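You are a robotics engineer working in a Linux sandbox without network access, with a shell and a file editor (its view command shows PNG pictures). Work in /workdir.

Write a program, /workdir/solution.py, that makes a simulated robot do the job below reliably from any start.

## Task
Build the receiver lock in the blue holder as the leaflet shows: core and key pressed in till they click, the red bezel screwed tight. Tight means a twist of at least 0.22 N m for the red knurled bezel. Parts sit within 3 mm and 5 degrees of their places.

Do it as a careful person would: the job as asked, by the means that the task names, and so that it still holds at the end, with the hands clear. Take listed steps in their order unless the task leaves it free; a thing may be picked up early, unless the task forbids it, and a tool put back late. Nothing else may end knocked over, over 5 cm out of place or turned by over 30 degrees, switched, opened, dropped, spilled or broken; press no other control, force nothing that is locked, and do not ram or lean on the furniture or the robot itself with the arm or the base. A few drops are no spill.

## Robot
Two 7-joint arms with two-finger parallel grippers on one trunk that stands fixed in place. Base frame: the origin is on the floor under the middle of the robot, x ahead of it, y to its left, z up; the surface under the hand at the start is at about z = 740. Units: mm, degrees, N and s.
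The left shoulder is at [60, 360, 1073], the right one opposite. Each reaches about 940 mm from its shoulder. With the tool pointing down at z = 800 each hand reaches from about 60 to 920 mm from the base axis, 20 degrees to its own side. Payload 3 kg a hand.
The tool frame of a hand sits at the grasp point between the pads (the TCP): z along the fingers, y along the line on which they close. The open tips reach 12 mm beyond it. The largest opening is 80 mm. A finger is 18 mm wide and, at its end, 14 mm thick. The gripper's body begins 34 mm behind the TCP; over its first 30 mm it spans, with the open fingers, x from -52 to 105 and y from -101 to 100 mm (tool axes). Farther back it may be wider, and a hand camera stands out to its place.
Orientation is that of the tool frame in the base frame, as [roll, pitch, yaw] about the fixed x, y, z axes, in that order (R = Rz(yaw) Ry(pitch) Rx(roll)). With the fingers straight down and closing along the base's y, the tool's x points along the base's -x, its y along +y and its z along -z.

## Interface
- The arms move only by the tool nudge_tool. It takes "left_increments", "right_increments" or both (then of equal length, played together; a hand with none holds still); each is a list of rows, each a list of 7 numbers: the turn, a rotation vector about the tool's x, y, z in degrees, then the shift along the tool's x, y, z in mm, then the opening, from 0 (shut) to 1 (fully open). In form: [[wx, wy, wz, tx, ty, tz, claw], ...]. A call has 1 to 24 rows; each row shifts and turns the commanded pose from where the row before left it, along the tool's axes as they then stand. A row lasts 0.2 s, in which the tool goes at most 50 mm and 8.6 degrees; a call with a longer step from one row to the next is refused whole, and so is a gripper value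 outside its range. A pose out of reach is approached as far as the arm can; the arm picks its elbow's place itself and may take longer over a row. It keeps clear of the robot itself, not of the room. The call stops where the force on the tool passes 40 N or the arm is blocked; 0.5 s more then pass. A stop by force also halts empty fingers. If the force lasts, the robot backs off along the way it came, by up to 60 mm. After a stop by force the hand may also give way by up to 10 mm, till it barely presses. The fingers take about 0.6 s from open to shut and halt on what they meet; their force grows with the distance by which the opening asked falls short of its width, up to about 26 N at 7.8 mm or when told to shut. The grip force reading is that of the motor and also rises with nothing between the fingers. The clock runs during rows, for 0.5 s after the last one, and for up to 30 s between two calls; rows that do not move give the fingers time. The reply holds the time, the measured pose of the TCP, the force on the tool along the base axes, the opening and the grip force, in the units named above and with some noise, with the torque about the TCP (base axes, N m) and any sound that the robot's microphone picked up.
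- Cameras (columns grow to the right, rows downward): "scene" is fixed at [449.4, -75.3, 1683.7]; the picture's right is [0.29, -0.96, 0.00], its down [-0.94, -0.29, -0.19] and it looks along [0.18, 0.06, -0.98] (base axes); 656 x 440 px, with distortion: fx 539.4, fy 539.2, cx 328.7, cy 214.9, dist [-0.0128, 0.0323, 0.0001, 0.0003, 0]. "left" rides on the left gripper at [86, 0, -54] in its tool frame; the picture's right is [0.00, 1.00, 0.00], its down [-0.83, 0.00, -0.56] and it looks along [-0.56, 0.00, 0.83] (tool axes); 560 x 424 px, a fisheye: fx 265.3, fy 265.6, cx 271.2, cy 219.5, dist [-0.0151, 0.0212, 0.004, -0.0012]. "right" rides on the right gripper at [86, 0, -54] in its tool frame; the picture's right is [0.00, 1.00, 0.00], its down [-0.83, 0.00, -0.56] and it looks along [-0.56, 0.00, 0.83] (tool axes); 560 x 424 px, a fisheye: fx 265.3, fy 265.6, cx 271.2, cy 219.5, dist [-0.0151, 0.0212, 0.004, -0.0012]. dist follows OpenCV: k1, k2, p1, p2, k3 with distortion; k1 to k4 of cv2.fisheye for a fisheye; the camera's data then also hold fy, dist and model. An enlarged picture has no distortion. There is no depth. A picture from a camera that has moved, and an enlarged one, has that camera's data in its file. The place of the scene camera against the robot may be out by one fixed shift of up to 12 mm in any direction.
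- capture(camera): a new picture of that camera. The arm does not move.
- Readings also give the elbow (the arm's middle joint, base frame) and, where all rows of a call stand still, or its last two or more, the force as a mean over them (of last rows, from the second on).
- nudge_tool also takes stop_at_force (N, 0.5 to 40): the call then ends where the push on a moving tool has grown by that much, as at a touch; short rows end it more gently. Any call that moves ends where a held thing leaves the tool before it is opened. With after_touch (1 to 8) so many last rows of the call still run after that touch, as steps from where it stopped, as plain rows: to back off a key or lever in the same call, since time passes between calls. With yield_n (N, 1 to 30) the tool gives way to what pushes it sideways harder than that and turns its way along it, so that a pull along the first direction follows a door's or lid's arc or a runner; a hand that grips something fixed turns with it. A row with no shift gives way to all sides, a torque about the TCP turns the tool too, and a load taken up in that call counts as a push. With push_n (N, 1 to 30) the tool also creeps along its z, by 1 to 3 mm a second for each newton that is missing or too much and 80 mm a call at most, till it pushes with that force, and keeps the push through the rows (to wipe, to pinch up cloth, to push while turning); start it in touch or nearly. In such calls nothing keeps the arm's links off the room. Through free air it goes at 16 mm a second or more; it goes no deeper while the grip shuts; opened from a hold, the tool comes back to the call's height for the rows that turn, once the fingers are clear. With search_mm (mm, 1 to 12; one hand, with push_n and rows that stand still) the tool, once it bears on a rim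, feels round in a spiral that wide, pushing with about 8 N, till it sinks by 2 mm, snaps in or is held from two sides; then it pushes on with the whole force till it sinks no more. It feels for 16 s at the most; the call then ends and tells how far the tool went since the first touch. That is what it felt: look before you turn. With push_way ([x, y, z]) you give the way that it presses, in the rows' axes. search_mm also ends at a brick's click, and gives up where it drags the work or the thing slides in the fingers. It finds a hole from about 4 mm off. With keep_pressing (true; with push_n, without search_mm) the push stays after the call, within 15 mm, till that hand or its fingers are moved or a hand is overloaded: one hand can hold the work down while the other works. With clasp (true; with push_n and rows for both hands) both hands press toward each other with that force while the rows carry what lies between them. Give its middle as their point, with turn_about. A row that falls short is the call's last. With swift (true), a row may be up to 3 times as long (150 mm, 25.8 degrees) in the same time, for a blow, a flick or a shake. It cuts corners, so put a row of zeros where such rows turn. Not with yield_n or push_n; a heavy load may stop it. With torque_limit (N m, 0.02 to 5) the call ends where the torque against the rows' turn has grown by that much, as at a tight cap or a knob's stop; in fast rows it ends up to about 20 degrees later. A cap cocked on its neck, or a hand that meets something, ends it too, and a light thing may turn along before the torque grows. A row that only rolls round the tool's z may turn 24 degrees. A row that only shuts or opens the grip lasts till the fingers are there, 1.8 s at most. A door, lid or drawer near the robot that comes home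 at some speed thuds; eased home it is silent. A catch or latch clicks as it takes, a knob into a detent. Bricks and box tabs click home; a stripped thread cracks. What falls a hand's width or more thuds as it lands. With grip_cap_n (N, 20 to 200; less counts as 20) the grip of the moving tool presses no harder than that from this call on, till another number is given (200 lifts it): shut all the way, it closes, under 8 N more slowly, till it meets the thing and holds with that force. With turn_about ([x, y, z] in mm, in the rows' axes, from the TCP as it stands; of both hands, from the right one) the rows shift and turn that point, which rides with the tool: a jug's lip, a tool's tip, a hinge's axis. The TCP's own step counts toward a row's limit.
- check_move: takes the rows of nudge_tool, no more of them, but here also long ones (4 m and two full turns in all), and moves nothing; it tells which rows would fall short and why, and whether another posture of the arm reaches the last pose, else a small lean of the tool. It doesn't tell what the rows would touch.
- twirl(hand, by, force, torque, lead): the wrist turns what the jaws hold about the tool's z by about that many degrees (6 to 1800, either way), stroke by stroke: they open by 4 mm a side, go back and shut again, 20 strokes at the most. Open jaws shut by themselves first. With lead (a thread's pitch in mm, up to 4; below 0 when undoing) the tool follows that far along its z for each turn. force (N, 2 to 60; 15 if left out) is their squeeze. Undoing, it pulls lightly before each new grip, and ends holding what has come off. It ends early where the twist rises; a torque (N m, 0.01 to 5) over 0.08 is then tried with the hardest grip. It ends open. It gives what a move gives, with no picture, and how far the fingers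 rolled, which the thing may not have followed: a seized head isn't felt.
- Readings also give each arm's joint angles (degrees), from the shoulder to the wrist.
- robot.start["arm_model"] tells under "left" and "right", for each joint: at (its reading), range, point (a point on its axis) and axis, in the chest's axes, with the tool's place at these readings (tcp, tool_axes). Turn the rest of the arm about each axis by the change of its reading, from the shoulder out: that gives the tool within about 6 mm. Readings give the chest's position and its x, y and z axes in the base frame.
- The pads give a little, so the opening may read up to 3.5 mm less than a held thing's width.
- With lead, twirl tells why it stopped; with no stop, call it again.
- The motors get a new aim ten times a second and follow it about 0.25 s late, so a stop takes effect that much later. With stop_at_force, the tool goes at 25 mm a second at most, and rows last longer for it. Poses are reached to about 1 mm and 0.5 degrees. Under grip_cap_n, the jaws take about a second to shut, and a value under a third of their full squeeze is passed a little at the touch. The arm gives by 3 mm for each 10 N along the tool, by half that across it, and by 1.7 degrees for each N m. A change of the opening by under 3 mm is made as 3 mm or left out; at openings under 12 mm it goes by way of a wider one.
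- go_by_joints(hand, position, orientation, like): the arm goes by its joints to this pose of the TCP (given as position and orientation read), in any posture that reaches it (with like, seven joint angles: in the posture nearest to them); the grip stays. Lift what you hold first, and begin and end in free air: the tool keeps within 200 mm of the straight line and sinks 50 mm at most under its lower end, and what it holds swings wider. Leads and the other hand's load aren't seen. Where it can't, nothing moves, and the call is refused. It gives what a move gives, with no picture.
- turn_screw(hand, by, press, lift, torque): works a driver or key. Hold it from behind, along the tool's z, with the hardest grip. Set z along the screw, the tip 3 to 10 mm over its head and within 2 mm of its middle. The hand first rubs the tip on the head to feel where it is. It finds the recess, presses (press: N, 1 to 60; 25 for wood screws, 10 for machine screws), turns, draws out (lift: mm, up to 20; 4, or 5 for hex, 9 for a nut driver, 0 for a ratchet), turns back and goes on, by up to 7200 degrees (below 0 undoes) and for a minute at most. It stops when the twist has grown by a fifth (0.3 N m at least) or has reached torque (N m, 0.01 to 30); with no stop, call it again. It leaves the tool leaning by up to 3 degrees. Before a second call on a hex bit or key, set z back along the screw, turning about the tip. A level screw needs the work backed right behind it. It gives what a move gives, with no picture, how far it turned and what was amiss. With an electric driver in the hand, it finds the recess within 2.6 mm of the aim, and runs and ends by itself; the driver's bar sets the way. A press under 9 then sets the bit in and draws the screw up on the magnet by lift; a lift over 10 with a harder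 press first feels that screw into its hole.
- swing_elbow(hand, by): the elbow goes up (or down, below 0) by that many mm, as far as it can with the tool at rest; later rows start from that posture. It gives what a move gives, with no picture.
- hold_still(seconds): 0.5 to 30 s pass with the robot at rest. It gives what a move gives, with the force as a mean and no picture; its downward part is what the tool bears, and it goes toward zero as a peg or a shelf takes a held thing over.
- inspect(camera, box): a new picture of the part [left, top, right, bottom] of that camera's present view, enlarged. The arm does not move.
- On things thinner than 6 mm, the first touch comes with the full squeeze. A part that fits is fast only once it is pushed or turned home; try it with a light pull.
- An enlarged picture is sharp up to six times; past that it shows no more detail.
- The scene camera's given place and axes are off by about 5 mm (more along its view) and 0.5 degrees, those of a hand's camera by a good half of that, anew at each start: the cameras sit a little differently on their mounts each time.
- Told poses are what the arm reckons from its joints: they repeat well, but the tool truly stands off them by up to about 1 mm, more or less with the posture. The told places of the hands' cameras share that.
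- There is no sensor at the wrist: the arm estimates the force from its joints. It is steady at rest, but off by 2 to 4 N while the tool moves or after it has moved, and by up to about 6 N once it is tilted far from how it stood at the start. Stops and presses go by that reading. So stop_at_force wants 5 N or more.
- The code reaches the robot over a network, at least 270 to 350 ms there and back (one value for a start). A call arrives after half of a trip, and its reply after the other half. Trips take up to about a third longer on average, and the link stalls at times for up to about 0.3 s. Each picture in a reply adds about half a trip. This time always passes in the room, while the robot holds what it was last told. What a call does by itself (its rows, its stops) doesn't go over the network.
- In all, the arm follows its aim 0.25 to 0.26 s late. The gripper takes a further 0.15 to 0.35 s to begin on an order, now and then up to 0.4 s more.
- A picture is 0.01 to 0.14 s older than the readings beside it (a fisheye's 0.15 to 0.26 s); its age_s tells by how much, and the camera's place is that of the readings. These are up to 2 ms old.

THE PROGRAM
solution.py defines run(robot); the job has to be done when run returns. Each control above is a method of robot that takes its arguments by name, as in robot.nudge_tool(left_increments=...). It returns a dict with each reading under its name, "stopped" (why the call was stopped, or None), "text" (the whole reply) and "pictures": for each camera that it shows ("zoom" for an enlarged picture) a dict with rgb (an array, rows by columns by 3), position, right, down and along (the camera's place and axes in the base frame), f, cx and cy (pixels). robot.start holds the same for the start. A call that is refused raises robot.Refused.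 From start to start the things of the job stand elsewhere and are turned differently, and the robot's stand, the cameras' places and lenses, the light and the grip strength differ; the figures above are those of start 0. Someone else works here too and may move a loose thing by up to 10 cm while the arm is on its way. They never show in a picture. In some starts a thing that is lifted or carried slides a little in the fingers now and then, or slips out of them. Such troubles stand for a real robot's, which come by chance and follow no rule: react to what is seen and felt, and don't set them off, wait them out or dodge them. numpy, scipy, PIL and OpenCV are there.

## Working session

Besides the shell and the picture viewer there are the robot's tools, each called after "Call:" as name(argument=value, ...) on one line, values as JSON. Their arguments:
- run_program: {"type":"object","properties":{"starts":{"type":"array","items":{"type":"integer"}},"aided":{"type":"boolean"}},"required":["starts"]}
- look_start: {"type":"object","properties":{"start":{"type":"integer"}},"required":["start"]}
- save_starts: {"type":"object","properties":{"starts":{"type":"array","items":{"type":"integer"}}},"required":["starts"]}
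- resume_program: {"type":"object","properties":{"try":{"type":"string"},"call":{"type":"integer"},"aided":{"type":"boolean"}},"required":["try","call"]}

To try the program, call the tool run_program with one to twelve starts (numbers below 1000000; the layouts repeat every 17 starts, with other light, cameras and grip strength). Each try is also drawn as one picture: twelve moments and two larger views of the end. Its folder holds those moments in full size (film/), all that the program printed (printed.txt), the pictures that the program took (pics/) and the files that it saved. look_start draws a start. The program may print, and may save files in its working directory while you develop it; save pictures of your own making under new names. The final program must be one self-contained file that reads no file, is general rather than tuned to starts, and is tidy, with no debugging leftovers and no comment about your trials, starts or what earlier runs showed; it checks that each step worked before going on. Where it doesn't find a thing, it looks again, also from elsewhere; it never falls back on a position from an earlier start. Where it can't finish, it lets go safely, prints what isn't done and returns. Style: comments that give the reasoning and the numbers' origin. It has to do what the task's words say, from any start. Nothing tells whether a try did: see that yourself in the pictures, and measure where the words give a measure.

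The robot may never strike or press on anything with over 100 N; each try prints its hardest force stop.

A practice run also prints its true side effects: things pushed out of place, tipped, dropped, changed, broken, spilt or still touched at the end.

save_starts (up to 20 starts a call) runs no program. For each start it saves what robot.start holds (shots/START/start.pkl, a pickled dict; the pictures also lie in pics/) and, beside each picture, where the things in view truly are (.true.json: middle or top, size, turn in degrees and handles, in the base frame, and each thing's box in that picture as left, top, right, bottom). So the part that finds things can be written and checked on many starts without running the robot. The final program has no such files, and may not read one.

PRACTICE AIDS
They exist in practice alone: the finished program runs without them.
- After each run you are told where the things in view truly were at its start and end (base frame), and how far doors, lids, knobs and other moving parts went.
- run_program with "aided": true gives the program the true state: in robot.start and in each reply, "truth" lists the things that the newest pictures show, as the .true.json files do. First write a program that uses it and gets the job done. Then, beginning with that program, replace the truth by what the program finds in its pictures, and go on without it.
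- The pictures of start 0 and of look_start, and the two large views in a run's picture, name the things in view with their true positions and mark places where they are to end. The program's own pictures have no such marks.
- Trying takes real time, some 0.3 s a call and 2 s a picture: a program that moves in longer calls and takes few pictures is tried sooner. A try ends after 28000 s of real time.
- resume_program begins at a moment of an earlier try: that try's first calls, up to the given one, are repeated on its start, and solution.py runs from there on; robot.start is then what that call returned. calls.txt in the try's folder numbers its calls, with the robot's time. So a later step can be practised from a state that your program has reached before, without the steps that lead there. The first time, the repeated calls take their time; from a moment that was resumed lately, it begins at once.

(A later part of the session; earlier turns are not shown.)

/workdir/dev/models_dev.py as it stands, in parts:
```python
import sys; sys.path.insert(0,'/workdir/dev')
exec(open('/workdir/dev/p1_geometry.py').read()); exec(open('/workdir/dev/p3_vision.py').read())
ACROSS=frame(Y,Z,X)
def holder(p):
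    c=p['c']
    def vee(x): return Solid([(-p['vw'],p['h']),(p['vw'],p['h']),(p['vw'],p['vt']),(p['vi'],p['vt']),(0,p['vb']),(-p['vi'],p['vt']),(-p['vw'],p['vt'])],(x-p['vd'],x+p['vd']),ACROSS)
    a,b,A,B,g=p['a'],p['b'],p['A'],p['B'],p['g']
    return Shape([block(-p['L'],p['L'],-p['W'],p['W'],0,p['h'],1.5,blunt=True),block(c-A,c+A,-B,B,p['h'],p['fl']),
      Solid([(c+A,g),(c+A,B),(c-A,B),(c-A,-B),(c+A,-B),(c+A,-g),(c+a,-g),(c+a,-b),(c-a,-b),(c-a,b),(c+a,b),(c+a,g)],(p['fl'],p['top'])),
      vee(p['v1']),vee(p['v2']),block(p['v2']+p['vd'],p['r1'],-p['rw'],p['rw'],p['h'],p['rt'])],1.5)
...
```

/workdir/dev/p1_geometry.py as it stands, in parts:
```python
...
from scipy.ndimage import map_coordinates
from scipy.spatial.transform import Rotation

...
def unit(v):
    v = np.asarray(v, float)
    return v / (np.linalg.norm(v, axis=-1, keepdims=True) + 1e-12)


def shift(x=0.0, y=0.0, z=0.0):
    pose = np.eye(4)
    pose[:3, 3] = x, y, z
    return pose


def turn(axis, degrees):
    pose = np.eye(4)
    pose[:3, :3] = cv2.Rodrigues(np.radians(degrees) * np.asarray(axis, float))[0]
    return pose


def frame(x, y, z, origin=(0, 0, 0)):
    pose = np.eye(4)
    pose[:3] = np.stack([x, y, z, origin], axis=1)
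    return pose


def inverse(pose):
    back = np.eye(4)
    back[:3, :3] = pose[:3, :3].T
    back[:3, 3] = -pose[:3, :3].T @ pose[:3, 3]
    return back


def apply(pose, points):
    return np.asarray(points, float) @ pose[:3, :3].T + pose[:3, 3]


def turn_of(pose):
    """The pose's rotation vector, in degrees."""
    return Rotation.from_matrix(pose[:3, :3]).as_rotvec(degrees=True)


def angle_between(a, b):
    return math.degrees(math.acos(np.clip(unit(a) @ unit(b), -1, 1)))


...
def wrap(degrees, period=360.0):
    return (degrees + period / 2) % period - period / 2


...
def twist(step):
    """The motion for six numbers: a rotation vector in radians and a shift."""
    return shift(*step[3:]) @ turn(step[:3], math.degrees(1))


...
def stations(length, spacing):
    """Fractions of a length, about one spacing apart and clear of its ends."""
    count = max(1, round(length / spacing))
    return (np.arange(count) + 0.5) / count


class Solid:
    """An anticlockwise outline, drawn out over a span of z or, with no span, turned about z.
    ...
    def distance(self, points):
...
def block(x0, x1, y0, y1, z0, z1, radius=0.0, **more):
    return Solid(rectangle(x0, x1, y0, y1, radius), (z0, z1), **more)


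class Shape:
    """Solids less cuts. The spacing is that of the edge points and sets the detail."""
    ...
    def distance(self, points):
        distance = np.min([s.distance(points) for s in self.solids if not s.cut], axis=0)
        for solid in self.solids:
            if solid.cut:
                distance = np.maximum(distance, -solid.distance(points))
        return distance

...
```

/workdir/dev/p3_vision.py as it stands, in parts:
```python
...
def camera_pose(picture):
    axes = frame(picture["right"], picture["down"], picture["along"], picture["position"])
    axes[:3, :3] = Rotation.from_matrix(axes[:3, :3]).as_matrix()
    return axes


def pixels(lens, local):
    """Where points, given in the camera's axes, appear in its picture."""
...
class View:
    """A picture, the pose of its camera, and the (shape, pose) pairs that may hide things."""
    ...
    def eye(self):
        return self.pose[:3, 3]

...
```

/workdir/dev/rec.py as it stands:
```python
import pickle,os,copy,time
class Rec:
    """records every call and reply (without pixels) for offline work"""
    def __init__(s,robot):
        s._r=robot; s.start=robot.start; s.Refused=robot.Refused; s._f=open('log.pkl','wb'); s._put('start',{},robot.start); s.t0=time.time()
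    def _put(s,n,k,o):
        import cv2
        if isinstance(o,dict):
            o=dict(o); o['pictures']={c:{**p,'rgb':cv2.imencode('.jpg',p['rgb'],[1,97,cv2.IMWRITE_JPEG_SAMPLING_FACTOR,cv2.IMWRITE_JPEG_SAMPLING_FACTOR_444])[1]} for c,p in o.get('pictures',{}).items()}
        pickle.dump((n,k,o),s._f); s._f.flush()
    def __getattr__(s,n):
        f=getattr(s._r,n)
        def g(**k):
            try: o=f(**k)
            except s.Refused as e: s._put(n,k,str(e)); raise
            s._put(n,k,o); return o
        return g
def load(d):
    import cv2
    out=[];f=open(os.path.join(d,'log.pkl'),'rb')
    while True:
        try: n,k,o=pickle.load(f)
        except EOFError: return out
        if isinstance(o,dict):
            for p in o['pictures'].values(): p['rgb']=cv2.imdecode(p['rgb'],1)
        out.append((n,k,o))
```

```bash
cd /workdir; cat $(ls -d runs/*|tail -1)/printed.txt
```

```text
move 2.1 [499.7, -149.8, 800.1] [180.0, 0.0, 180.0] [0.9, -1.1, 0.8] 80.0 0.0 None ["right joints allow a turn about the tool's z of"]
hold 3.5 [499.8, -149.9, 800.2] [180.0, 0.0, 180.0] [1.0, -1.3, 0.0] 80.0 0.0 None ['left_mean force', 'right_mean force']
hold 4.9 [499.8, -149.9, 800.2] [180.0, 0.0, 180.0] [1.0, -1.3, 0.0] 80.0 0.0 None ['left_mean force', 'right_mean force']
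move 6.3 [500.3, -249.8, 800.1] [179.9, 0.0, -179.9] [0.0, 0.3, -0.4] 80.0 0.1 None ["right joints allow a turn about the tool's z of"]
zero 7.4 [500.5, -249.8, 800.2] [180.0, 0.0, 180.0] [0.3, 0.1, -0.5] 80.0 0.1 None ['left_mean force', 'right_mean force', "right joints allow a turn about the tool's z of"]
0.2 8.5 [500.5, -249.8, 800.1] [180.0, 0.0, 180.0] [0.3, 0.0, -0.5] 80.0 0.0 None ["right joints allow a turn about the tool's z of"]
0.2 9.6 [500.5, -249.8, 800.1] [180.0, 0.0, 180.0] [0.3, 0.1, -0.5] 80.0 0.1 None ["right joints allow a turn about the tool's z of"]
0.2 10.7 [500.5, -249.8, 800.1] [180.0, 0.0, 180.0] [0.3, 0.1, -0.5] 80.0 0.1 None ["right joints allow a turn about the tool's z of"]
100+still 12.6 [500.1, -149.8, 799.6] [-179.9, 0.0, 180.0] [-0.7, -1.5, 1.8] 80.0 0.0 None ["right joints allow a turn about the tool's z of"]
zero 13.7 [500.1, -149.7, 799.5] [180.0, 0.0, 180.0] [-0.9, -1.5, 1.5] 80.0 0.1 None ['left_mean force', 'right_mean force', "right joints allow a turn about the tool's z of"]
-100 15.3 [499.6, -250.4, 799.8] [179.9, 0.0, 180.0] [-1.0, 1.3, 0.4] 80.0 0.1 None ["right joints allow a turn about the tool's z of"]
+100 17.1 [499.8, -149.5, 799.9] [-179.9, 0.0, 179.9] [-1.4, -2.4, 0.2] 80.0 0.0 None ["right joints allow a turn about the tool's z of"]
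hold 19.0 [500.0, -150.0, 799.9] [180.0, 0.0, 180.0] [-1.6, -1.3, 0.5] 80.0 0.0 None ['left_mean force', 'right_mean force']
shut 20.7 [500.0, -150.0, 799.9] [180.0, 0.0, 180.0] [-1.6, -1.2, 0.5] 0.0 29.7 None ['left_mean force', 'right_mean force', "right joints allow a turn about the tool's z of"]
down 21.9 [500.5, -149.7, 759.5] [180.0, 0.0, 180.0] [-0.2, -1.8, 2.2] 0.0 29.7 None ["right joints allow a turn about the tool's z of"]
touch 24.9 [500.0, -149.9, 752.2] [180.0, 0.0, 180.0] [0.0, -1.9, 3.3] 0.0 30.0 stopped in row 10 (right hand): the force on the tool changed by as much as was asked; the commanded pose now lies on the row's line, as far along as the tool got ["right joints allow a turn about the tool's z of", 'stopped in row 10 (right hand)']
time_s: 24.9
left_position: [524.8, 377.0, 1075.0]
left_orientation: [-180.0, 0.0, -180.0]
left_wrist_force: [1.4, -0.7, 0.0]
left_ft_torque: [-0.12, 0.0, 0.04]
left_opening: 80.0
left_grip_force: 0.1
hold 26.7 [500.1, -149.9, 752.2] [180.0, 0.0, 180.0] [0.1, -1.9, 3.2] 0.0 30.1 None ['left_mean force', 'right_mean force']
zero 27.8 [500.1, -149.9, 752.2] [180.0, 0.0, 180.0] [0.1, -1.9, 3.3] 0.0 29.5 None ['left_mean force', 'right_mean force', "right joints allow a turn about the tool's z of"]
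push10 29.8 [500.0, -149.9, 752.2] [180.0, 0.0, 180.0] [-2.4, -3.2, 10.9] 0.0 30.2 None ['left_mean force', 'right_mean force', "right joints allow a turn about the tool's z of"]
zero 30.9 [500.0, -149.9, 752.2] [180.0, 0.0, 180.0] [-2.4, -3.2, 10.9] 0.0 30.4 None ['left_mean force', 'right_mean force', "right joints allow a turn about the tool's z of"]
-5 32.0 [499.9, -150.1, 754.5] [180.0, 0.0, 180.0] [0.4, -1.4, 1.5] 0.0 30.0 None ["right joints allow a turn about the tool's z of"]
{'stopped': None, 'text': 'right hand would fall short: row 2 (row 2: the arm is stretched; short by 163.0 mm and 0.0 degrees; no clear posture reaches the last pose from here)', 'right hand would fall short': 'row 2 (row 2: the arm is stretched; short by 163.0 mm and 0.0 degrees; no clear posture reaches the last pose from here)', 'truth': [{'name': 'blue lock holder', 'centre': [622.0, -81.0, 756.0], 'size': [205.0, 90.0, 32.0], 'yaw': -17.0, 'tilt': 0, 'foot_top_z': [740.0, 772.0]}, {'name': 'chrome lock shell', 'centre': [580.0, 210.0, 779.0], 'size': [36.0, 30.0, 60.0], 'yaw': 101.0, 'tilt': 0, 'foot_top_z': [749.0, 809.0]}, {'name': 'long steel pin', 'centre': [743.0, 212.0, 765.0], 'size': [24.0, 24.0, 130.0], 'yaw': 2.0, 'tilt': 90, 'foot_top_z': [753.0, 777.0]}, {'name': 'dark plunger', 'centre': [619.0, 305.0, 759.0], 'size': [20.0, 20.0, 19.0], 'yaw': 130.0, 'tilt': 0, 'foot_top_z': [749.0, 768.0]}, {'name': 'brass barrel', 'centre': [757.0, 98.0, 762.0], 'size': [19.0, 25.0, 26.0], 'yaw': 18.0, 'tilt': 0, 'foot_top_z': [749.0, 775.0]}, {'name': 'rubber boot', 'centre': [691.0, 72.0, 758.0], 'size': [35.0, 35.0, 26.0], 'yaw': -104.0, 'tilt': 19, 'foot_top_z': [739.0, 777.0]}, {'name': 'black faced core', 'centre': [727.0, 353.0, 748.0], 'size': [19.0, 19.0, 32.0], 'yaw': 68.0, 'tilt':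 81, 'foot_top_z': [733.0, 764.0]}, {'name': 'red knurled bezel', 'centre': [635.0, 129.0, 756.0], 'size': [35.0, 35.0, 15.0], 'yaw': 10.0, 'tilt': 0, 'foot_top_z': [749.0, 764.0]}, {'name': 'orange key', 'centre': [601.0, 130.0, 775.0], 'size': [24.0, 6.0, 53.0], 'yaw': -90.0, 'tilt': 3, 'foot_top_z': [749.0, 802.0]}, {'name': 'receiver parts board', 'centre': [665.0, 205.0, 752.0], 'size': [240.0, 220.0, 24.0], 'yaw': -90.0, 'tilt': 0, 'foot_top_z': [740.0, 764.0]}, {'name': 'receiver lock leaflet', 'centre': [917.0, -1.0, 873.0], 'size': [420.0, 193.0, 265.0], 'yaw': -91.0, 'tilt': 0, 'foot_top_z': [740.0, 1005.0]}], 'pictures': {}}
{'stopped': None, 'text': 'every row is in reach', 'every row is in reach': '', 'truth': [{'name': 'blue lock holder', 'centre': [622.0, -81.0, 756.0], 'size': [205.0, 90.0, 32.0], 'yaw': -17.0, 'tilt': 0, 'foot_top_z': [740.0, 772.0]}, {'name': 'chrome lock shell', 'centre': [580.0, 210.0, 779.0], 'size': [36.0, 30.0, 60.0], 'yaw': 101.0, 'tilt': 0, 'foot_top_z': [749.0, 809.0]}, {'name': 'long steel pin', 'centre': [743.0, 212.0, 765.0], 'size': [24.0, 24.0, 130.0], 'yaw': 2.0, 'tilt': 90, 'foot_top_z': [753.0, 777.0]}, {'name': 'dark plunger', 'centre': [619.0, 305.0, 759.0], 'size': [20.0, 20.0, 19.0], 'yaw': 130.0, 'tilt': 0, 'foot_top_z': [749.0, 768.0]}, {'name': 'brass barrel', 'centre': [757.0, 98.0, 762.0], 'size': [19.0, 25.0, 26.0], 'yaw': 18.0, 'tilt': 0, 'foot_top_z': [749.0, 775.0]}, {'name': 'rubber boot', 'centre': [691.0, 72.0, 758.0], 'size': [35.0, 35.0, 26.0], 'yaw': -104.0, 'tilt': 19, 'foot_top_z': [739.0, 777.0]}, {'name': 'black faced core', 'centre': [727.0, 353.0, 748.0], 'size': [19.0, 19.0, 32.0], 'yaw': 68.0, 'tilt': 81, 'foot_top_z': [733.0, 764.0]}, {'name': 'red knurled bezel', 'centre': [635.0, 129.0, 756.0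], 'size': [35.0, 35.0, 15.0], 'yaw': 10.0, 'tilt': 0, 'foot_top_z': [749.0, 764.0]}, {'name': 'orange key', 'centre': [601.0, 130.0, 775.0], 'size': [24.0, 6.0, 53.0], 'yaw': -90.0, 'tilt': 3, 'foot_top_z': [749.0, 802.0]}, {'name': 'receiver parts board', 'centre': [665.0, 205.0, 752.0], 'size': [240.0, 220.0, 24.0], 'yaw': -90.0, 'tilt': 0, 'foot_top_z': [740.0, 764.0]}, {'name': 'receiver lock leaflet', 'centre': [917.0, -1.0, 873.0], 'size': [420.0, 193.0, 265.0], 'yaw': -91.0, 'tilt': 0, 'foot_top_z': [740.0, 1005.0]}], 'pictures': {}}
beside 35.4 [527.9, -117.0, 757.8] [179.9, 0.1, 163.0] [-1.1, -0.7, 0.2] 0.0 30.3 None ["right joints allow a turn about the tool's z of"]
push holder 40.4 [528.4, -112.0, 757.5] [-179.9, 0.0, 162.6] [-1.3, -0.6, 1.5] 0.0 30.0 stopped in row 21 (right hand): the force on the tool changed by as much as was asked; the commanded pose now lies on the row's line, as far along as the tool got ["right joints allow a turn about the tool's z of", 'stopped in row 21 (right hand)']
beside 47.2 [539.9, 305.1, 756.5] [-179.9, 0.1, -179.9] [1.6, -1.0, -1.1] 0.0 30.3 None ["left joints allow a turn about the tool's z of"]
push board 52.8 [552.4, 305.8, 755.1] [-179.8, 0.0, 179.9] [-4.0, 2.7, 1.4] 0.0 30.3 None ["left joints allow a turn about the tool's z of"]
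```

```bash
cd /workdir
cat > dev/p2_models.py <<'EOF'
# ----------------------------------------------------------------------------
# The things, in mm, as measured in enlarged pictures taken from several sides.
# A part's z is its axis, pointing up as it is built in; its x lies along the holder.
# ----------------------------------------------------------------------------

TABLE_Z = 740.0
TABLE = shift(z=TABLE_Z)
ALONG_X = frame(Y, Z, X)  # for outlines in y and z
ALONG_Y = frame(X, Z, -Y)  # for outlines in x and z


def both_sides(half):
    """An outline from its right half, which runs upward."""
    return half + [(-x, y) for x, y in reversed(half) if x]


def v_rest(x):
    return Solid(both_sides([(15.1, 15), (15.1, 31.8), (12.1, 31.8), (0, 19.5)]),
                 (x - 3.1, x + 3.1), ALONG_X)


POCKET_X = -57.5
PLATE = block(-102.5, 102.5, -45, 45, 0, 15, blunt=True)
HOLDER = Shape([
    PLATE, block(-81.55, -33.45, -21.05, 21.05, 15, 19.5),
    Solid([(POCKET_X + x, y) for x, y in [
        (24.05, 10.25), (24.05, 21.05), (-24.05, 21.05), (-24.05, -21.05), (24.05, -21.05),
        (24.05, -10.25), (18.7, -10.25), (18.7, -15.7), (-18.7, -15.7), (-18.7, 15.7),
        (18.7, 15.7), (18.7, 10.25)]], (19.5, 30)),
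    v_rest(1.55), v_rest(45.55), block(48.65, 98.7, -7.1, 7.1, 15, 18.5)], spacing=1.5)

BOARD = Shape([
    block(-120, 120, -110, 110, 0, 9),
    block(60, 90, -77, -53, 9, 23), block(62, 88, -3, 23, 9, 21), block(-35, -9, -3, 23, 9, 15),
    block(5, 11, 64, 92, 9, 24), block(-50, -44, 64, 92, 9, 24)], spacing=2.5)

LEAFLET = Shape([Solid([(-96.5, 0), (96.5, 0), (38, 265)], (-210, 210), ALONG_X)], spacing=6)

SHELL = Shape([
    block(-18, 18, -15, 15, 0, 24, radius=4),
    Solid([(10.2, 24), (14.5, 24), (14.5, 49.2), (13.7, 50), (13, 50), (13, 59.4), (12.4, 60),
           (11.2, 60), (10.2, 59)]),
    Solid([(0, -18), (6, -18), (6, 18), (0, 18)], pose=shift(z=11) @ ALONG_X, cut=True),
    block(-2.5, 2.5, 9.8, 12.95, 56, 60.1, cut=True),
    block(-2.5, 2.5, -12.95, -9.8, 56, 60.1, cut=True)])

PIN = Shape([Solid([
    (0, 0), (3, 0), (5, 2.5), (5, 7.5), (3.2, 8), (3.2, 17), (5, 17), (5, 30), (7, 30), (8, 31),
    (8, 122), (12, 122), (12, 128.5), (10.5, 130), (0, 130)])], spacing=1.0)

PLUNGER = Shape([Solid([
    (0, 0), (3.2, 0), (3.2, 5), (9, 5), (9.8, 5.8), (9.8, 18.4), (9.2, 19), (0, 19)])])

BARREL = Shape([
    Solid([(6.6, 0), (8.7, 0), (9.7, 1), (9.7, 26), (7.4, 26), (6.6, 25.2)]),
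    block(-2, 2, 9.4, 12.4, 22, 26), block(-2, 2, -12.4, -9.4, 22, 26),
    block(6.2, 9.7, -2, 2, 22.5, 26.1, cut=True), block(-9.7, -6.2, -2, 2, 22.5, 26.1, cut=True)])

CORE = Shape([
    Solid([(0, 0), (4.8, 0), (6.25, 1.5), (6.25, 21), (9.5, 21), (9.5, 23), (7.5, 23),
           (7.5, 31.2), (6.7, 32), (0, 32)]),
    block(6, 9, -1.5, 1.5, 18, 21), block(-9, -6, -1.5, 1.5, 18, 21),
    block(-4, 4, -1.5, 1.5, 26, 32, cut=True)])

BOOT = Shape([Solid([(15.2, 0), (17.5, 0), (17.5, 26), (15.2, 26)])])

BEZEL = Shape([Solid([
    (13.3, 0), (17.5, 0), (17.5, 13.8), (16.3, 15), (8.4, 15), (8.2, 10), (13.3, 10)])])

KEY = Shape([
    Solid(both_sides([(7, 26), (12, 31), (12, 48), (7, 53)]), (-3, 3), ALONG_Y),
    Solid(both_sides([(1, 0), (3.2, 3), (3.2, 23), (6.5, 23), (6.5, 26)]), (-1, 1), ALONG_Y)])

# The gripper, in the tool frame; one finger, with its pad's face at y = 0.
TIP_Z = 12.2
FINGER = Shape([
    block(-8.75, 8.75, 0, 9.7, -5.6, TIP_Z),
    Solid([(9.7, TIP_Z), (9.7, -6), (17.5, -22), (11, -23), (11, -34), (26, -34), (26, -22),
           (14.5, -5), (14.5, TIP_Z)], (-9.5, 9.5), ALONG_X, blunt=True)], spacing=1.2)
HAND = Shape([
    block(-19, 19, -101, 101, -108, -34), block(-52, -28, -17, 17, -80, -44),
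    block(78, 111, -16, 16, -84, -46), block(19, 95, -8, 8, -98, -66),
    block(-30, 30, -90, 90, -160, -108), Solid([(0, -300), (46, -300), (46, -108), (0, -108)])],
    spacing=5)
MOUNT = shift(86, 0, -54) @ turn(Y, -34.22) @ turn(Z, 90)  # the hand's camera, as it is told
DOWN = frame(-X, Y, -Z)  # fingers down, camera toward the robot


def finger_poses(tool, opening):
    return [tool @ side @ shift(y=opening / 2) for side in (np.eye(4), turn(Z, 180))]


def pad_pair(opening):
    pad = FINGER.solids[0]
    return Shape([Solid(pad.outline, pad.span, pose) for pose in finger_poses(np.eye(4), opening)])
EOF
cat > dev/p5_arm.py <<'EOF'
# ----------------------------------------------------------------------------
# The arms
# ----------------------------------------------------------------------------

FULL_OPENING = 80.0


class Trouble(Exception):
    """A step didn't go as planned; whoever catches this looks again and tries anew."""


class Kinematics:
    """An arm's joints, for many poses at a time."""

    def __init__(self, start, side):
        model = start["arm_model"][side]
        chest = frame(*start["chest axes"], start["chest position"])
        self.zero = np.array(model["at"])
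        self.points = apply(chest, model["point"])
        self.axes = unit(np.array(model["axis"]) @ chest[:3, :3].T)
        self.tool = chest @ frame(*model["tool_axes"], model["tcp"])
        self.low, self.high = np.array(model["range"]).T + [[5], [-5]]
        self.low[3] = 36  # the arm is straight at 27 degrees, where it can't be steered

    def chain(self, joints):
        """Tool poses, and each joint's point and axis."""
        joints = np.atleast_2d(joints)
        link = np.tile(np.eye(4), (len(joints), 1, 1))
        points, axes = [], []
        for point, axis, angle in zip(self.points, self.axes, np.radians(joints - self.zero).T):
            points.append(link[:, :3, :3] @ point + link[:, :3, 3])
            axes.append(link[:, :3, :3] @ axis)
            link[:, :3, :3] = Rotation.from_rotvec(axes[-1] * angle[:, None]).as_matrix() \
                @ link[:, :3, :3]
            link[:, :3, 3] = points[-1] - link[:, :3, :3] @ point
        return link @ self.tool, np.stack(points, axis=1), np.stack(axes, axis=1)

    def cramp(self, joints):
        """How far each joint is into the last 25 degrees of its range, signed, as a fraction."""
        return (np.maximum(joints - self.high + 25, 0) - np.maximum(self.low + 25 - joints, 0)) / 25

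    def solve(self, poses):
        """Joint angles with the elbow up, and their strain, which is infinite out of reach."""
        poses = np.reshape(poses, (-1, 4, 4))
        joints = np.tile([0.0, 20, 0, 110, 0, 50, 0], (len(poses), 1))
        roll_middle = (self.low[6] + self.high[6]) / 2
        for k in range(45):
            tool, points, axes = self.chain(joints)
            askew = poses[:, :3, :3] @ tool[:, :3, :3].transpose(0, 2, 1)
            error = np.hstack([(poses[:, :3, 3] - tool[:, :3, 3]) / 300,
                               Rotation.from_matrix(askew).as_rotvec()])
            jacobian = np.concatenate([np.cross(axes, tool[:, None, :3, 3] - points) / 300, axes], 2)
            ease = -0.25 * self.cramp(joints) * (10 < k < 38)
            ease[:, 2] -= 0.15 * np.radians(joints[:, 2]) * (k < 38)
            rest = error - (ease[:, None] @ jacobian)[:, 0]
            damped = jacobian.transpose(0, 2, 1) @ jacobian + 0.002 * np.eye(6)
            step = np.degrees(ease + (jacobian @ np.linalg.solve(damped, rest[..., None]))[..., 0])
            joints += step * np.minimum(1, 25 / (np.abs(step).max(axis=1, keepdims=True) + 1e-9))
            if k < 15:  # the wrist's roll may still go round the other way
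                joints[:, 6] = roll_middle + wrap(joints[:, 6] - roll_middle)
                joints[:, :6] = np.clip(joints[:, :6], self.low[:6], self.high[:6])
            else:
                joints = np.clip(joints, self.low, self.high)
        strain = (self.cramp(joints) ** 2).sum(axis=1) + (joints[:, 2] / 90) ** 2
        return joints, np.where(np.abs(error).max(axis=1) < 0.003, strain, np.inf)

    def balls(self, joints):
        """Balls of 65 mm radius that cover wrist, forearm and elbow."""
        _, points, axes = self.chain(joints)
        elbow, wrist = points[:, 3], points[:, 5]
        return np.stack([wrist + 60 * axes[:, 5], wrist - 60 * axes[:, 5],
                         *[wrist + s * (elbow - wrist) for s in (0, 0.25, 0.5, 0.75, 1)]], axis=1)


def clearance(poses, points, things, limit=20.0):
    """For each pose, how near the points carried by it come to the table or to the things."""
    poses = np.reshape(poses, (-1, 4, 4))
    nearest = np.minimum((poses[:, 2, :3] @ points.T).min(axis=1) + poses[:, 2, 3] - TABLE_Z, limit)
    middle = points.mean(axis=0)
    radius = np.linalg.norm(points - middle, axis=1).max()
    for shape, pose in things:
        relative = inverse(pose) @ poses
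        centres = relative[:, :3, :3] @ middle + relative[:, :3, 3]
        outside = centres - np.clip(centres, shape.low, shape.high)
        near = np.flatnonzero(np.linalg.norm(outside, axis=1) < radius + limit)
        local = points @ relative[near, :3, :3].transpose(0, 2, 1) + relative[near, None, :3, 3]
        close = ((local > shape.low - limit) & (local < shape.high + limit)).all(axis=2)
        if close.any():
            np.minimum.at(nearest, near[np.nonzero(close)[0]], shape.distance(local[close]))
    return nearest


class Arm:
    """One arm with its gripper and camera. world maps names to the (shape, pose) of things."""

    def __init__(self, robot, side, world, readings):
        self.robot, self.side, self.world, self.readings = robot, side, world, readings
        self.kinematics = Kinematics(robot.start, side)
        self.lens = robot.start["pictures"][side]
        self.mount = MOUNT
        self.claw = min(1.0, self.opening / FULL_OPENING)
        self.other = None
        self.held = None  # the shape and pose, in the tool frame, of what the fingers hold

    # -- readings

    @property
    def pose(self):
        pose = shift(*self.readings[self.side + "_position"])
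        pose[:3, :3] = Rotation.from_euler("xyz", self.readings[self.side + "_orientation"],
                                           degrees=True).as_matrix()
        return pose

    @property
    def opening(self):
        return self.readings[self.side + "_opening"]

    @property
    def joints(self):
        return np.array(self.readings[self.side + "_joint angles"])

    @property
    def force(self):
        return np.array(self.readings[self.side + "_wrist_force"])

    def call(self, control, **arguments):
        try:
            reply = getattr(self.robot, control)(**arguments)
        except self.robot.Refused as refusal:
            raise Trouble(f"{control} was refused: {refusal}") from None
        self.readings.update(reply)
        return reply

    # -- room to move

    def fingers(self):
        return [(FINGER, pose) for pose in finger_poses(self.pose, self.opening)]

    def outline(self):
        """The hand and its load as things in another's way."""
        load = [(self.held[0], self.pose @ self.held[1])] if self.held else []
        return [(HAND, self.pose), *self.fingers(), *load]

    def things(self, but=()):
        return [thing for name, thing in self.world.items() if name not in but]

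    def room(self, poses, opening, but=(), load=None, others=None):
        """The least clearance of fingers, load and hand at each pose; the hand wants 5 mm more."""
        things = self.things(but) + (self.other.outline() if others is None else others)
        tips = [apply(pose, FINGER.skin) for pose in finger_poses(np.eye(4), opening)]
        if load:
            tips.append(apply(load[1], load[0].skin))
        return np.minimum(clearance(poses, np.vstack(tips), things),
                          clearance(poses, HAND.skin, things) - 5)

    def strain(self, poses):
        """Joint angles and their strain; that is infinite, too, where the links would touch."""
        joints, strain = self.kinematics.solve(poses)
        balls = self.kinematics.balls(joints)
        gap = balls[..., 2].min(axis=1) - TABLE_Z
        if "leaflet" in self.world:
            shape, pose = self.world["leaflet"]
            gaps = shape.distance(apply(inverse(pose), balls.reshape(-1, 3)))
            gap = np.minimum(gap, gaps.reshape(len(joints), -1).min(axis=1))
        return joints, np.where(gap > 80, strain, np.inf)

    # -- moving

    def rows_along(self, poses, stride=48.0):
        """Rows of nudge_tool from here through the poses, none over the limits of a row."""
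        rows, here = [], self.pose
        for pose in poses:
            step = inverse(here) @ pose
            spin = turn_of(step)
            count = math.ceil(max(np.linalg.norm(step[:3, 3]) / stride,
                                  np.linalg.norm(spin) / 8.3, 1e-9))
            for k in range(count):
                way = turn(spin, k / count)[:3, :3].T @ step[:3, 3]
                rows.append([*(spin / count), *(way / count), self.claw])
            here = pose
        return rows

    def still(self, count=1):
        return [[0.0] * 6 + [self.claw]] * count

    def nudge(self, rows, **options):
        """Play the rows; the reply is that of the last call, or of the one that was stopped."""
        for k in range(0, len(rows), 24):
            part = [[float(v) for v in row] for row in rows[k:k + 24]]
            reply = self.call("nudge_tool", **{self.side + "_increments": part}, **options)
            if reply["stopped"]:
                break
        return reply

    def miss(self, goal):
        """How far the tool is from the goal, in mm; a degree counts as one."""
        step = inverse(goal) @ self.pose
        return max(np.linalg.norm(step[:3, 3]), np.linalg.norm(turn_of(step)))

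    def move(self, *poses, within=2.5, stride=48.0):
        """Go straight through the poses.

        The joints stick by half a mm, so a close tolerance takes a few corrections. The still
        row at the end lets the arm come to rest before its pose is read.
        """
        goal = poses[-1]
        for _ in range(4):
            stopped = self.nudge(self.rows_along(poses, stride) + self.still())["stopped"]
            if stopped:
                raise Trouble(stopped)
            if self.miss(goal) < within or self.miss(goal) > 15:
                break
            poses = [goal]
        if self.miss(goal) > max(within, 2.5):
            raise Trouble(f"the {self.side} hand fell {self.miss(goal):.0f} mm short")

    def travel(self, goal):
        """Go to a pose in free air by the shortest way that is clear."""
        joints, strain = self.strain(goal)
        if strain[0] == np.inf:
            raise Trouble(f"the {self.side} hand can't reach that pose")
        start = self.pose
        # Turning as the joints would on their direct way keeps the wrist off its stops.
        count = 2 + int(np.abs(joints[0] - self.joints).max() / 6)
        fractions = np.linspace(0, 1, count)
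        attitudes = self.kinematics.chain(self.joints + fractions[:, None] * (joints - self.joints))[0]
        attitudes[0], attitudes[-1] = start, goal
        if np.linalg.norm(turn_of(inverse(start) @ goal)) < 60 and abs(joints[0, 6] - self.joints[6]) < 120:
            attitudes = np.array([start @ turn(turn_of(inverse(start) @ goal), s) for s in fractions])
        ends = self.room([start, goal], self.opening, load=self.held)
        for lift, back in ((0, 0), (30, 0), (70, 0), (70, 70), (130, 0), (130, 130), (220, 200)):
            a, b = start[:3, 3] + [-back, 0, lift], goal[:3, 3] + [-back, 0, lift]
            a[2] = b[2] = max(a[2], b[2]) if lift > 100 else a[2]
            b[2] = b[2] if lift > 100 else goal[2, 3] + lift
            attitudes[:, :3, 3] = a + fractions[:, None] * (b - a)
            route = [start, shift(z=min(lift, 30)) @ start, *attitudes, shift(z=min(lift, 30)) @ goal, goal]
            dense = np.array([shift(*(s * (q[:3, 3] - p[:3, 3]))) @ p
                              for p, q in zip(route, route[1:])
                              for s in stations(np.linalg.norm(q[:3, 3] - p[:3, 3]), 12)])
            # Near its ends the way can't have more room than the ends have.
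            away = [np.linalg.norm(dense[:, :3, 3] - end[:3, 3], axis=1) for end in (start, goal)]
            wanted = np.minimum(12, np.minimum(ends[0] + 0.15 * away[0], ends[1] + 0.15 * away[1]) - 1)
            if (self.room(dense, self.opening, load=self.held) >= wanted).all():
                return self.move(*[q for p, q in zip(route, route[1:]) if not np.allclose(p, q)] or [goal])
        raise Trouble(f"no clear way for the {self.side} hand")

    def park(self):
        """Wait high at the robot's side, clear of the work and of the other arm."""
        spot = shift(400, 480 if self.side == "left" else -480, 1050) @ DOWN
        if self.miss(spot) > 10:
            self.travel(spot)

    def set_opening(self, opening):
        self.claw = float(np.clip(opening / FULL_OPENING, 0, 1))
        return self.nudge(self.still(2))

    # -- looking

    def photograph(self, point, radius, screens=()):
        """An enlarged picture of what lies within the radius of the point."""
        local = apply(inverse(self.pose @ self.mount), point)
        u, v = pixels(self.lens, local)
        half = self.lens["f"] * math.atan2(radius, np.linalg.norm(local))
        height, width = self.lens["rgb"].shape[:2]
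        box = np.clip([u - half, v - half, u + half, v + half], 0, [width, height] * 2)
        picture = self.call("inspect", camera=self.side, box=[int(b) for b in box])["pictures"]["zoom"]
        # The picture tells the attitude more finely; the position is to agree with the tool's.
        tool = camera_pose(picture) @ inverse(MOUNT)
        tool[:3, 3] = self.pose[:3, 3]
        view = View(picture, tool @ self.mount, self.fingers() + self.other.outline() + list(screens))
        view.tool = tool
        return view

    def viewpoints(self, point, distance, sight=-Z, yaws=range(-180, 180, 30)):
        """Reachable, clear tool poses that show the point about along the sight, best first."""
        poses, costs = [], []
        for yaw in yaws:
            for lean in (-12, 0, 15, 30):
                attitude = turn(Z, yaw) @ DOWN @ turn(Y, -lean)
                # Between these angles from the tool's z, neither fingers nor frame get in the way.
                wanted = attitude[:3, :3].T @ unit(sight)
                down = np.clip(math.degrees(math.atan2(-wanted[0], wanted[2])), 5, 36)
                aside = np.clip(math.degrees(math.asin(wanted[1])), -22, 22)
                line = (attitude @ turn(Y, -down) @ turn(X, -aside))[:3, 2]
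                poses.append(shift(*(point - distance * line - apply(attitude, MOUNT[:3, 3]))) @ attitude)
                costs.append((angle_between(line, sight) / 12) ** 2 + (lean / 40) ** 2)
        poses = np.array(poses)
        joints, strain = self.strain(poses)
        costs = costs + strain + np.abs(joints - self.joints).max(axis=1) / 90
        costs[self.room(poses, self.opening, load=self.held) < 12] = np.inf
        return [poses[k] for k in np.argsort(costs) if costs[k] < np.inf]

    def face(self, point, distance, sight=-Z, **options):
        """Bring the camera to where it sees the point from about that far and along the sight."""
        trouble = Trouble(f"the {self.side} camera can't be brought there")
        for pose in self.viewpoints(point, distance, sight, **options)[:3]:
            try:
                return self.travel(pose)
            except Trouble as error:
                trouble = error
        raise trouble

    def calibrate(self, sightings):
        """Find how the camera sits on the hand.

        A sighting is (shape, fit, view, place). The place is where the shape is in the tool
        frame, or None for the one thing at rest that the other sightings show.
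        """
        rest = next((fit.pose for _, fit, _, place in sightings if place is None), np.eye(4))

        def misfits(unknowns):
            mount = MOUNT @ twist(unknowns[:6])
            found = [unknowns[:6] / ([0.005] * 3 + [2.5] * 3), unknowns[6:] / 100]
            for shape, fit, view, place in sightings:
                seen = view.tool @ mount @ inverse(view.pose) @ fit.pose
                true = rest @ twist(unknowns[6:]) if place is None else view.tool @ place
                error = np.concatenate([np.radians(turn_of(seen @ inverse(true))),
                                        apply(seen, shape.middle) - apply(true, shape.middle)])
                # Between postures the arm's reckoning errs by some 0.08 degrees and 0.25 mm.
                sway = ([0.0014] * 3 + [0.25] * 3) if place is None else ([0.001] * 3 + [0.05] * 3)
                spread = 4 * np.linalg.inv(fit.weight + 1e-6 * np.eye(6)) + np.diag(sway) ** 2
                found.append(np.linalg.solve(np.linalg.cholesky(spread), error))
            return np.concatenate(found)

        unknowns = least_squares(misfits, np.zeros(12), loss="soft_l1", f_scale=2.0,
                                 x_scale=([0.005] * 3 + [1] * 3) * 2).x
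        self.mount = MOUNT @ twist(unknowns[:6])
        return rest @ twist(unknowns[6:])
EOF
sed -i 's/^from scipy.spatial.transform import Rotation/from scipy.optimize import least_squares\nfrom scipy.spatial.transform import Rotation/' dev/p1_geometry.py
cat >> dev/rec.py <<'EOF'
def quiet():
    import sys,numpy as np
    np.set_printoptions(precision=2,suppress=True,linewidth=160)
    sys.stdout=open('out.txt','w',buffering=1)
EOF
cat > dev/build.py <<'EOF'
"""joins the pieces into dev/main.py"""
import glob
parts=[open(f).read().strip('\n') for f in sorted(glob.glob('/workdir/dev/p[0-9]*_*.py'))]
open('/workdir/dev/main.py','w').write('\n\n\n'.join(parts)+'\n')
EOF
python3 dev/build.py
python3 - <<'EOF'
s=open('/workdir/dev/models_dev.py').read()
s=s.replace("exec(open('/workdir/dev/p1_geometry.py').read()); exec(open('/workdir/dev/p3_vision.py').read())","from main import *")
s+='''
SHAPES=dict(holder=HOLDER,board=BOARD,leaflet=LEAFLET,shell=SHELL,pin=PIN,plunger=PLUNGER,barrel=BARREL,core=CORE,boot=BOOT,bezel=BEZEL,key=KEY)
'''
open('/workdir/dev/models_dev.py','w').write(s)
EOF
cat > solution.py <<'EOF'
import sys,time,pickle; sys.path.insert(0,'/workdir/dev')
from models_dev import *
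from rec import Rec,quiet
def run(robot):
    quiet(); robot=Rec(robot); t0=time.time()
    T={t['name'].split()[-1]:t for t in robot.start['truth']}
    world={}; rd=dict(robot.start)
    for n in ('holder','board'): world[n]=(SHAPES[n],shift(*T[n]['centre'][:2],740)@turn(Z,T[n]['yaw']))
    B=T['board']['centre']
    world['leaflet']=(LEAFLET,shift(B[0]+244,B[1]-200,740)@turn(Z,-90))
    for n in ('shell','key'): world[n]=(Shape([block(-30,30,-30,30,-30,30)],3),shift(*T[n]['centre']))
    L,R=Arm(robot,'left',world,rd),Arm(robot,'right',world,rd); L.other,R.other=R,L
    out={}
    def keep(n,v): out.setdefault(n,[]).append((v.lens,v.tool,rd['left_opening'])); print(n,rd['time_s'],time.time()-t0)
    R.park()
    H=np.array(T['holder']['centre'])
    for d,s in ((260,-Z),(200,[.5,0,-.8]),(330,[.5,0,-.8]),(220,[0,-.6,-.8]),(220,[.3,.5,-.8])):
        L.face(H,d,s); keep('holder',L.photograph(H,100))
    L.face(np.array([500,100,740]),300)
    for w in (80,40,0):
        L.set_opening(w); keep('pads',L.photograph(apply(L.pose,[0,0,3]),w/2+18))
    L.set_opening(80)
    for s in (-Z,[.6,0,-.8],[0,-.6,-.8]):
        L.face(np.array(B),330,s); keep('board',L.photograph(np.array(B),150))
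    keep('leaflet',L.photograph(np.array([B[0]+200,B[1]-150,850]),300))
    for n in ('shell','pin','plunger','barrel','core','boot','bezel','key'):
        P=np.array(T[n]['centre'])
        for s in (-Z,[.75,0,-.65],[.2,-.7,-.65],[.2,.7,-.65]):
            try: L.face(P,175,s); keep(n,L.photograph(P,SHAPES[n].radius+3))
            except Trouble as e: print(n,s,e)
    pickle.dump((T,out),open('data.pkl','wb'))
EOF
```

```text
(no output)
```

Call:
run_program(starts=[5,8], aided=true)

```text
start 5: the program ran to its end; ended at 199 s after 95 calls; force stops 0; side effects: none; picture: runs/009_start5/film.png
truly, at the start (base frame, mm): blue lock holder middle [655.0, -177.0, 756.0], turned -11.0 degrees; chrome lock shell middle [758.0, 286.0, 755.0], turned -178.0 degrees; long steel pin middle [793.0, 112.0, 765.0], turned 2.0 degrees; dark plunger middle [770.0, -42.0, 750.0], turned 3.0 degrees; brass barrel middle [819.0, -35.0, 753.0], turned -47.0 degrees; rubber boot middle [650.0, 175.0, 762.0], turned -90.0 degrees; black faced core middle [758.0, 154.0, 758.0], turned 28.0 degrees; red knurled bezel middle [686.0, 80.0, 756.0], turned -16.0 degrees; orange key middle [651.0, 30.0, 775.0], turned -90.0 degrees; receiver parts board middle [715.0, 105.0, 752.0], turned -90.0 degrees
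truly, at the end (base frame, mm): blue lock holder middle [677.0, -239.0, 756.0], turned -11.0 degrees; chrome lock shell middle [758.0, 286.0, 755.0], turned -178.0 degrees; long steel pin middle [793.0, 112.0, 765.0], turned 2.0 degrees; dark plunger middle [770.0, -42.0, 750.0], turned 3.0 degrees; brass barrel middle [819.0, -35.0, 753.0], turned -47.0 degrees; rubber boot middle [650.0, 175.0, 762.0], turned -90.0 degrees; black faced core middle [758.0, 154.0, 758.0], turned 28.0 degrees; red knurled bezel middle [686.0, 80.0, 756.0], turned -16.0 degrees; orange key middle [651.0, 30.0, 775.0], turned -90.0 degrees; receiver parts board middle [715.0, 105.0, 752.0], turned -90.0 degrees; receiver lock leaflet middle [969.0, -61.0, 873.0], turned -90.0 degrees; green t-shirt middle [663.0, -697.0, 781.0], its own corners (two of the hem, then the upper outer ends) [[794.0, -698.0, 743.0], [647.0, -721.0, 742.0], [760.0, -592.0, 741.0], [748.0, -763.0, 741.0]], the middle of its top edge [533.0, -671.0, 748.0], 13% lying open

start 8: the program ran to its end; ended at 194 s after 93 calls; force stops 0; side effects: none; picture: runs/009_start8/film.png
truly, at the start (base frame, mm): blue lock holder middle [606.0, -201.0, 756.0], turned -73.0 degrees; chrome lock shell middle [744.0, 163.0, 779.0], turned -21.0 degrees; long steel pin middle [743.0, 62.0, 765.0], turned 1.0 degrees; dark plunger middle [767.0, -106.0, 750.0], turned -125.0 degrees; brass barrel middle [608.0, 208.0, 750.0], turned -1.0 degrees; rubber boot middle [668.0, 144.0, 762.0], turned -117.0 degrees; black faced core middle [699.0, -58.0, 757.0], turned -95.0 degrees; red knurled bezel middle [604.0, 62.0, 756.0], turned -14.0 degrees; orange key middle [601.0, -20.0, 775.0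], turned -90.0 degrees; receiver parts board middle [665.0, 55.0, 752.0], turned -90.0 degrees; receiver lock leaflet middle [919.0, -183.0, 873.0], turned -90.0 degrees
truly, at the end (base frame, mm): blue lock holder middle [606.0, -201.0, 756.0], turned -73.0 degrees; chrome lock shell middle [744.0, 163.0, 779.0], turned -21.0 degrees; long steel pin middle [743.0, 62.0, 765.0], turned 1.0 degrees; dark plunger middle [767.0, -106.0, 750.0], turned -125.0 degrees; brass barrel middle [608.0, 208.0, 750.0], turned -1.0 degrees; rubber boot middle [668.0, 144.0, 762.0], turned -117.0 degrees; black faced core middle [699.0, -58.0, 757.0], turned -95.0 degrees; red knurled bezel middle [604.0, 62.0, 756.0], turned -14.0 degrees; orange key middle [601.0, -20.0, 775.0], turned -90.0 degrees; receiver parts board middle [665.0, 55.0, 752.0], turned -90.0 degrees; receiver lock leaflet middle [919.0, -183.0, 873.0], turned -90.0 degrees; green t-shirt middle [613.0, -747.0, 781.0], its own corners (two of the hem, then the upper outer ends) [[744.0, -748.0, 743.0], [597.0, -771.0, 742.0], [710.0, -642.0, 741.0], [698.0, -813.0, 741.0]], the middle of its top edge [483.0, -721.0, 748.0], 13% lying open
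```

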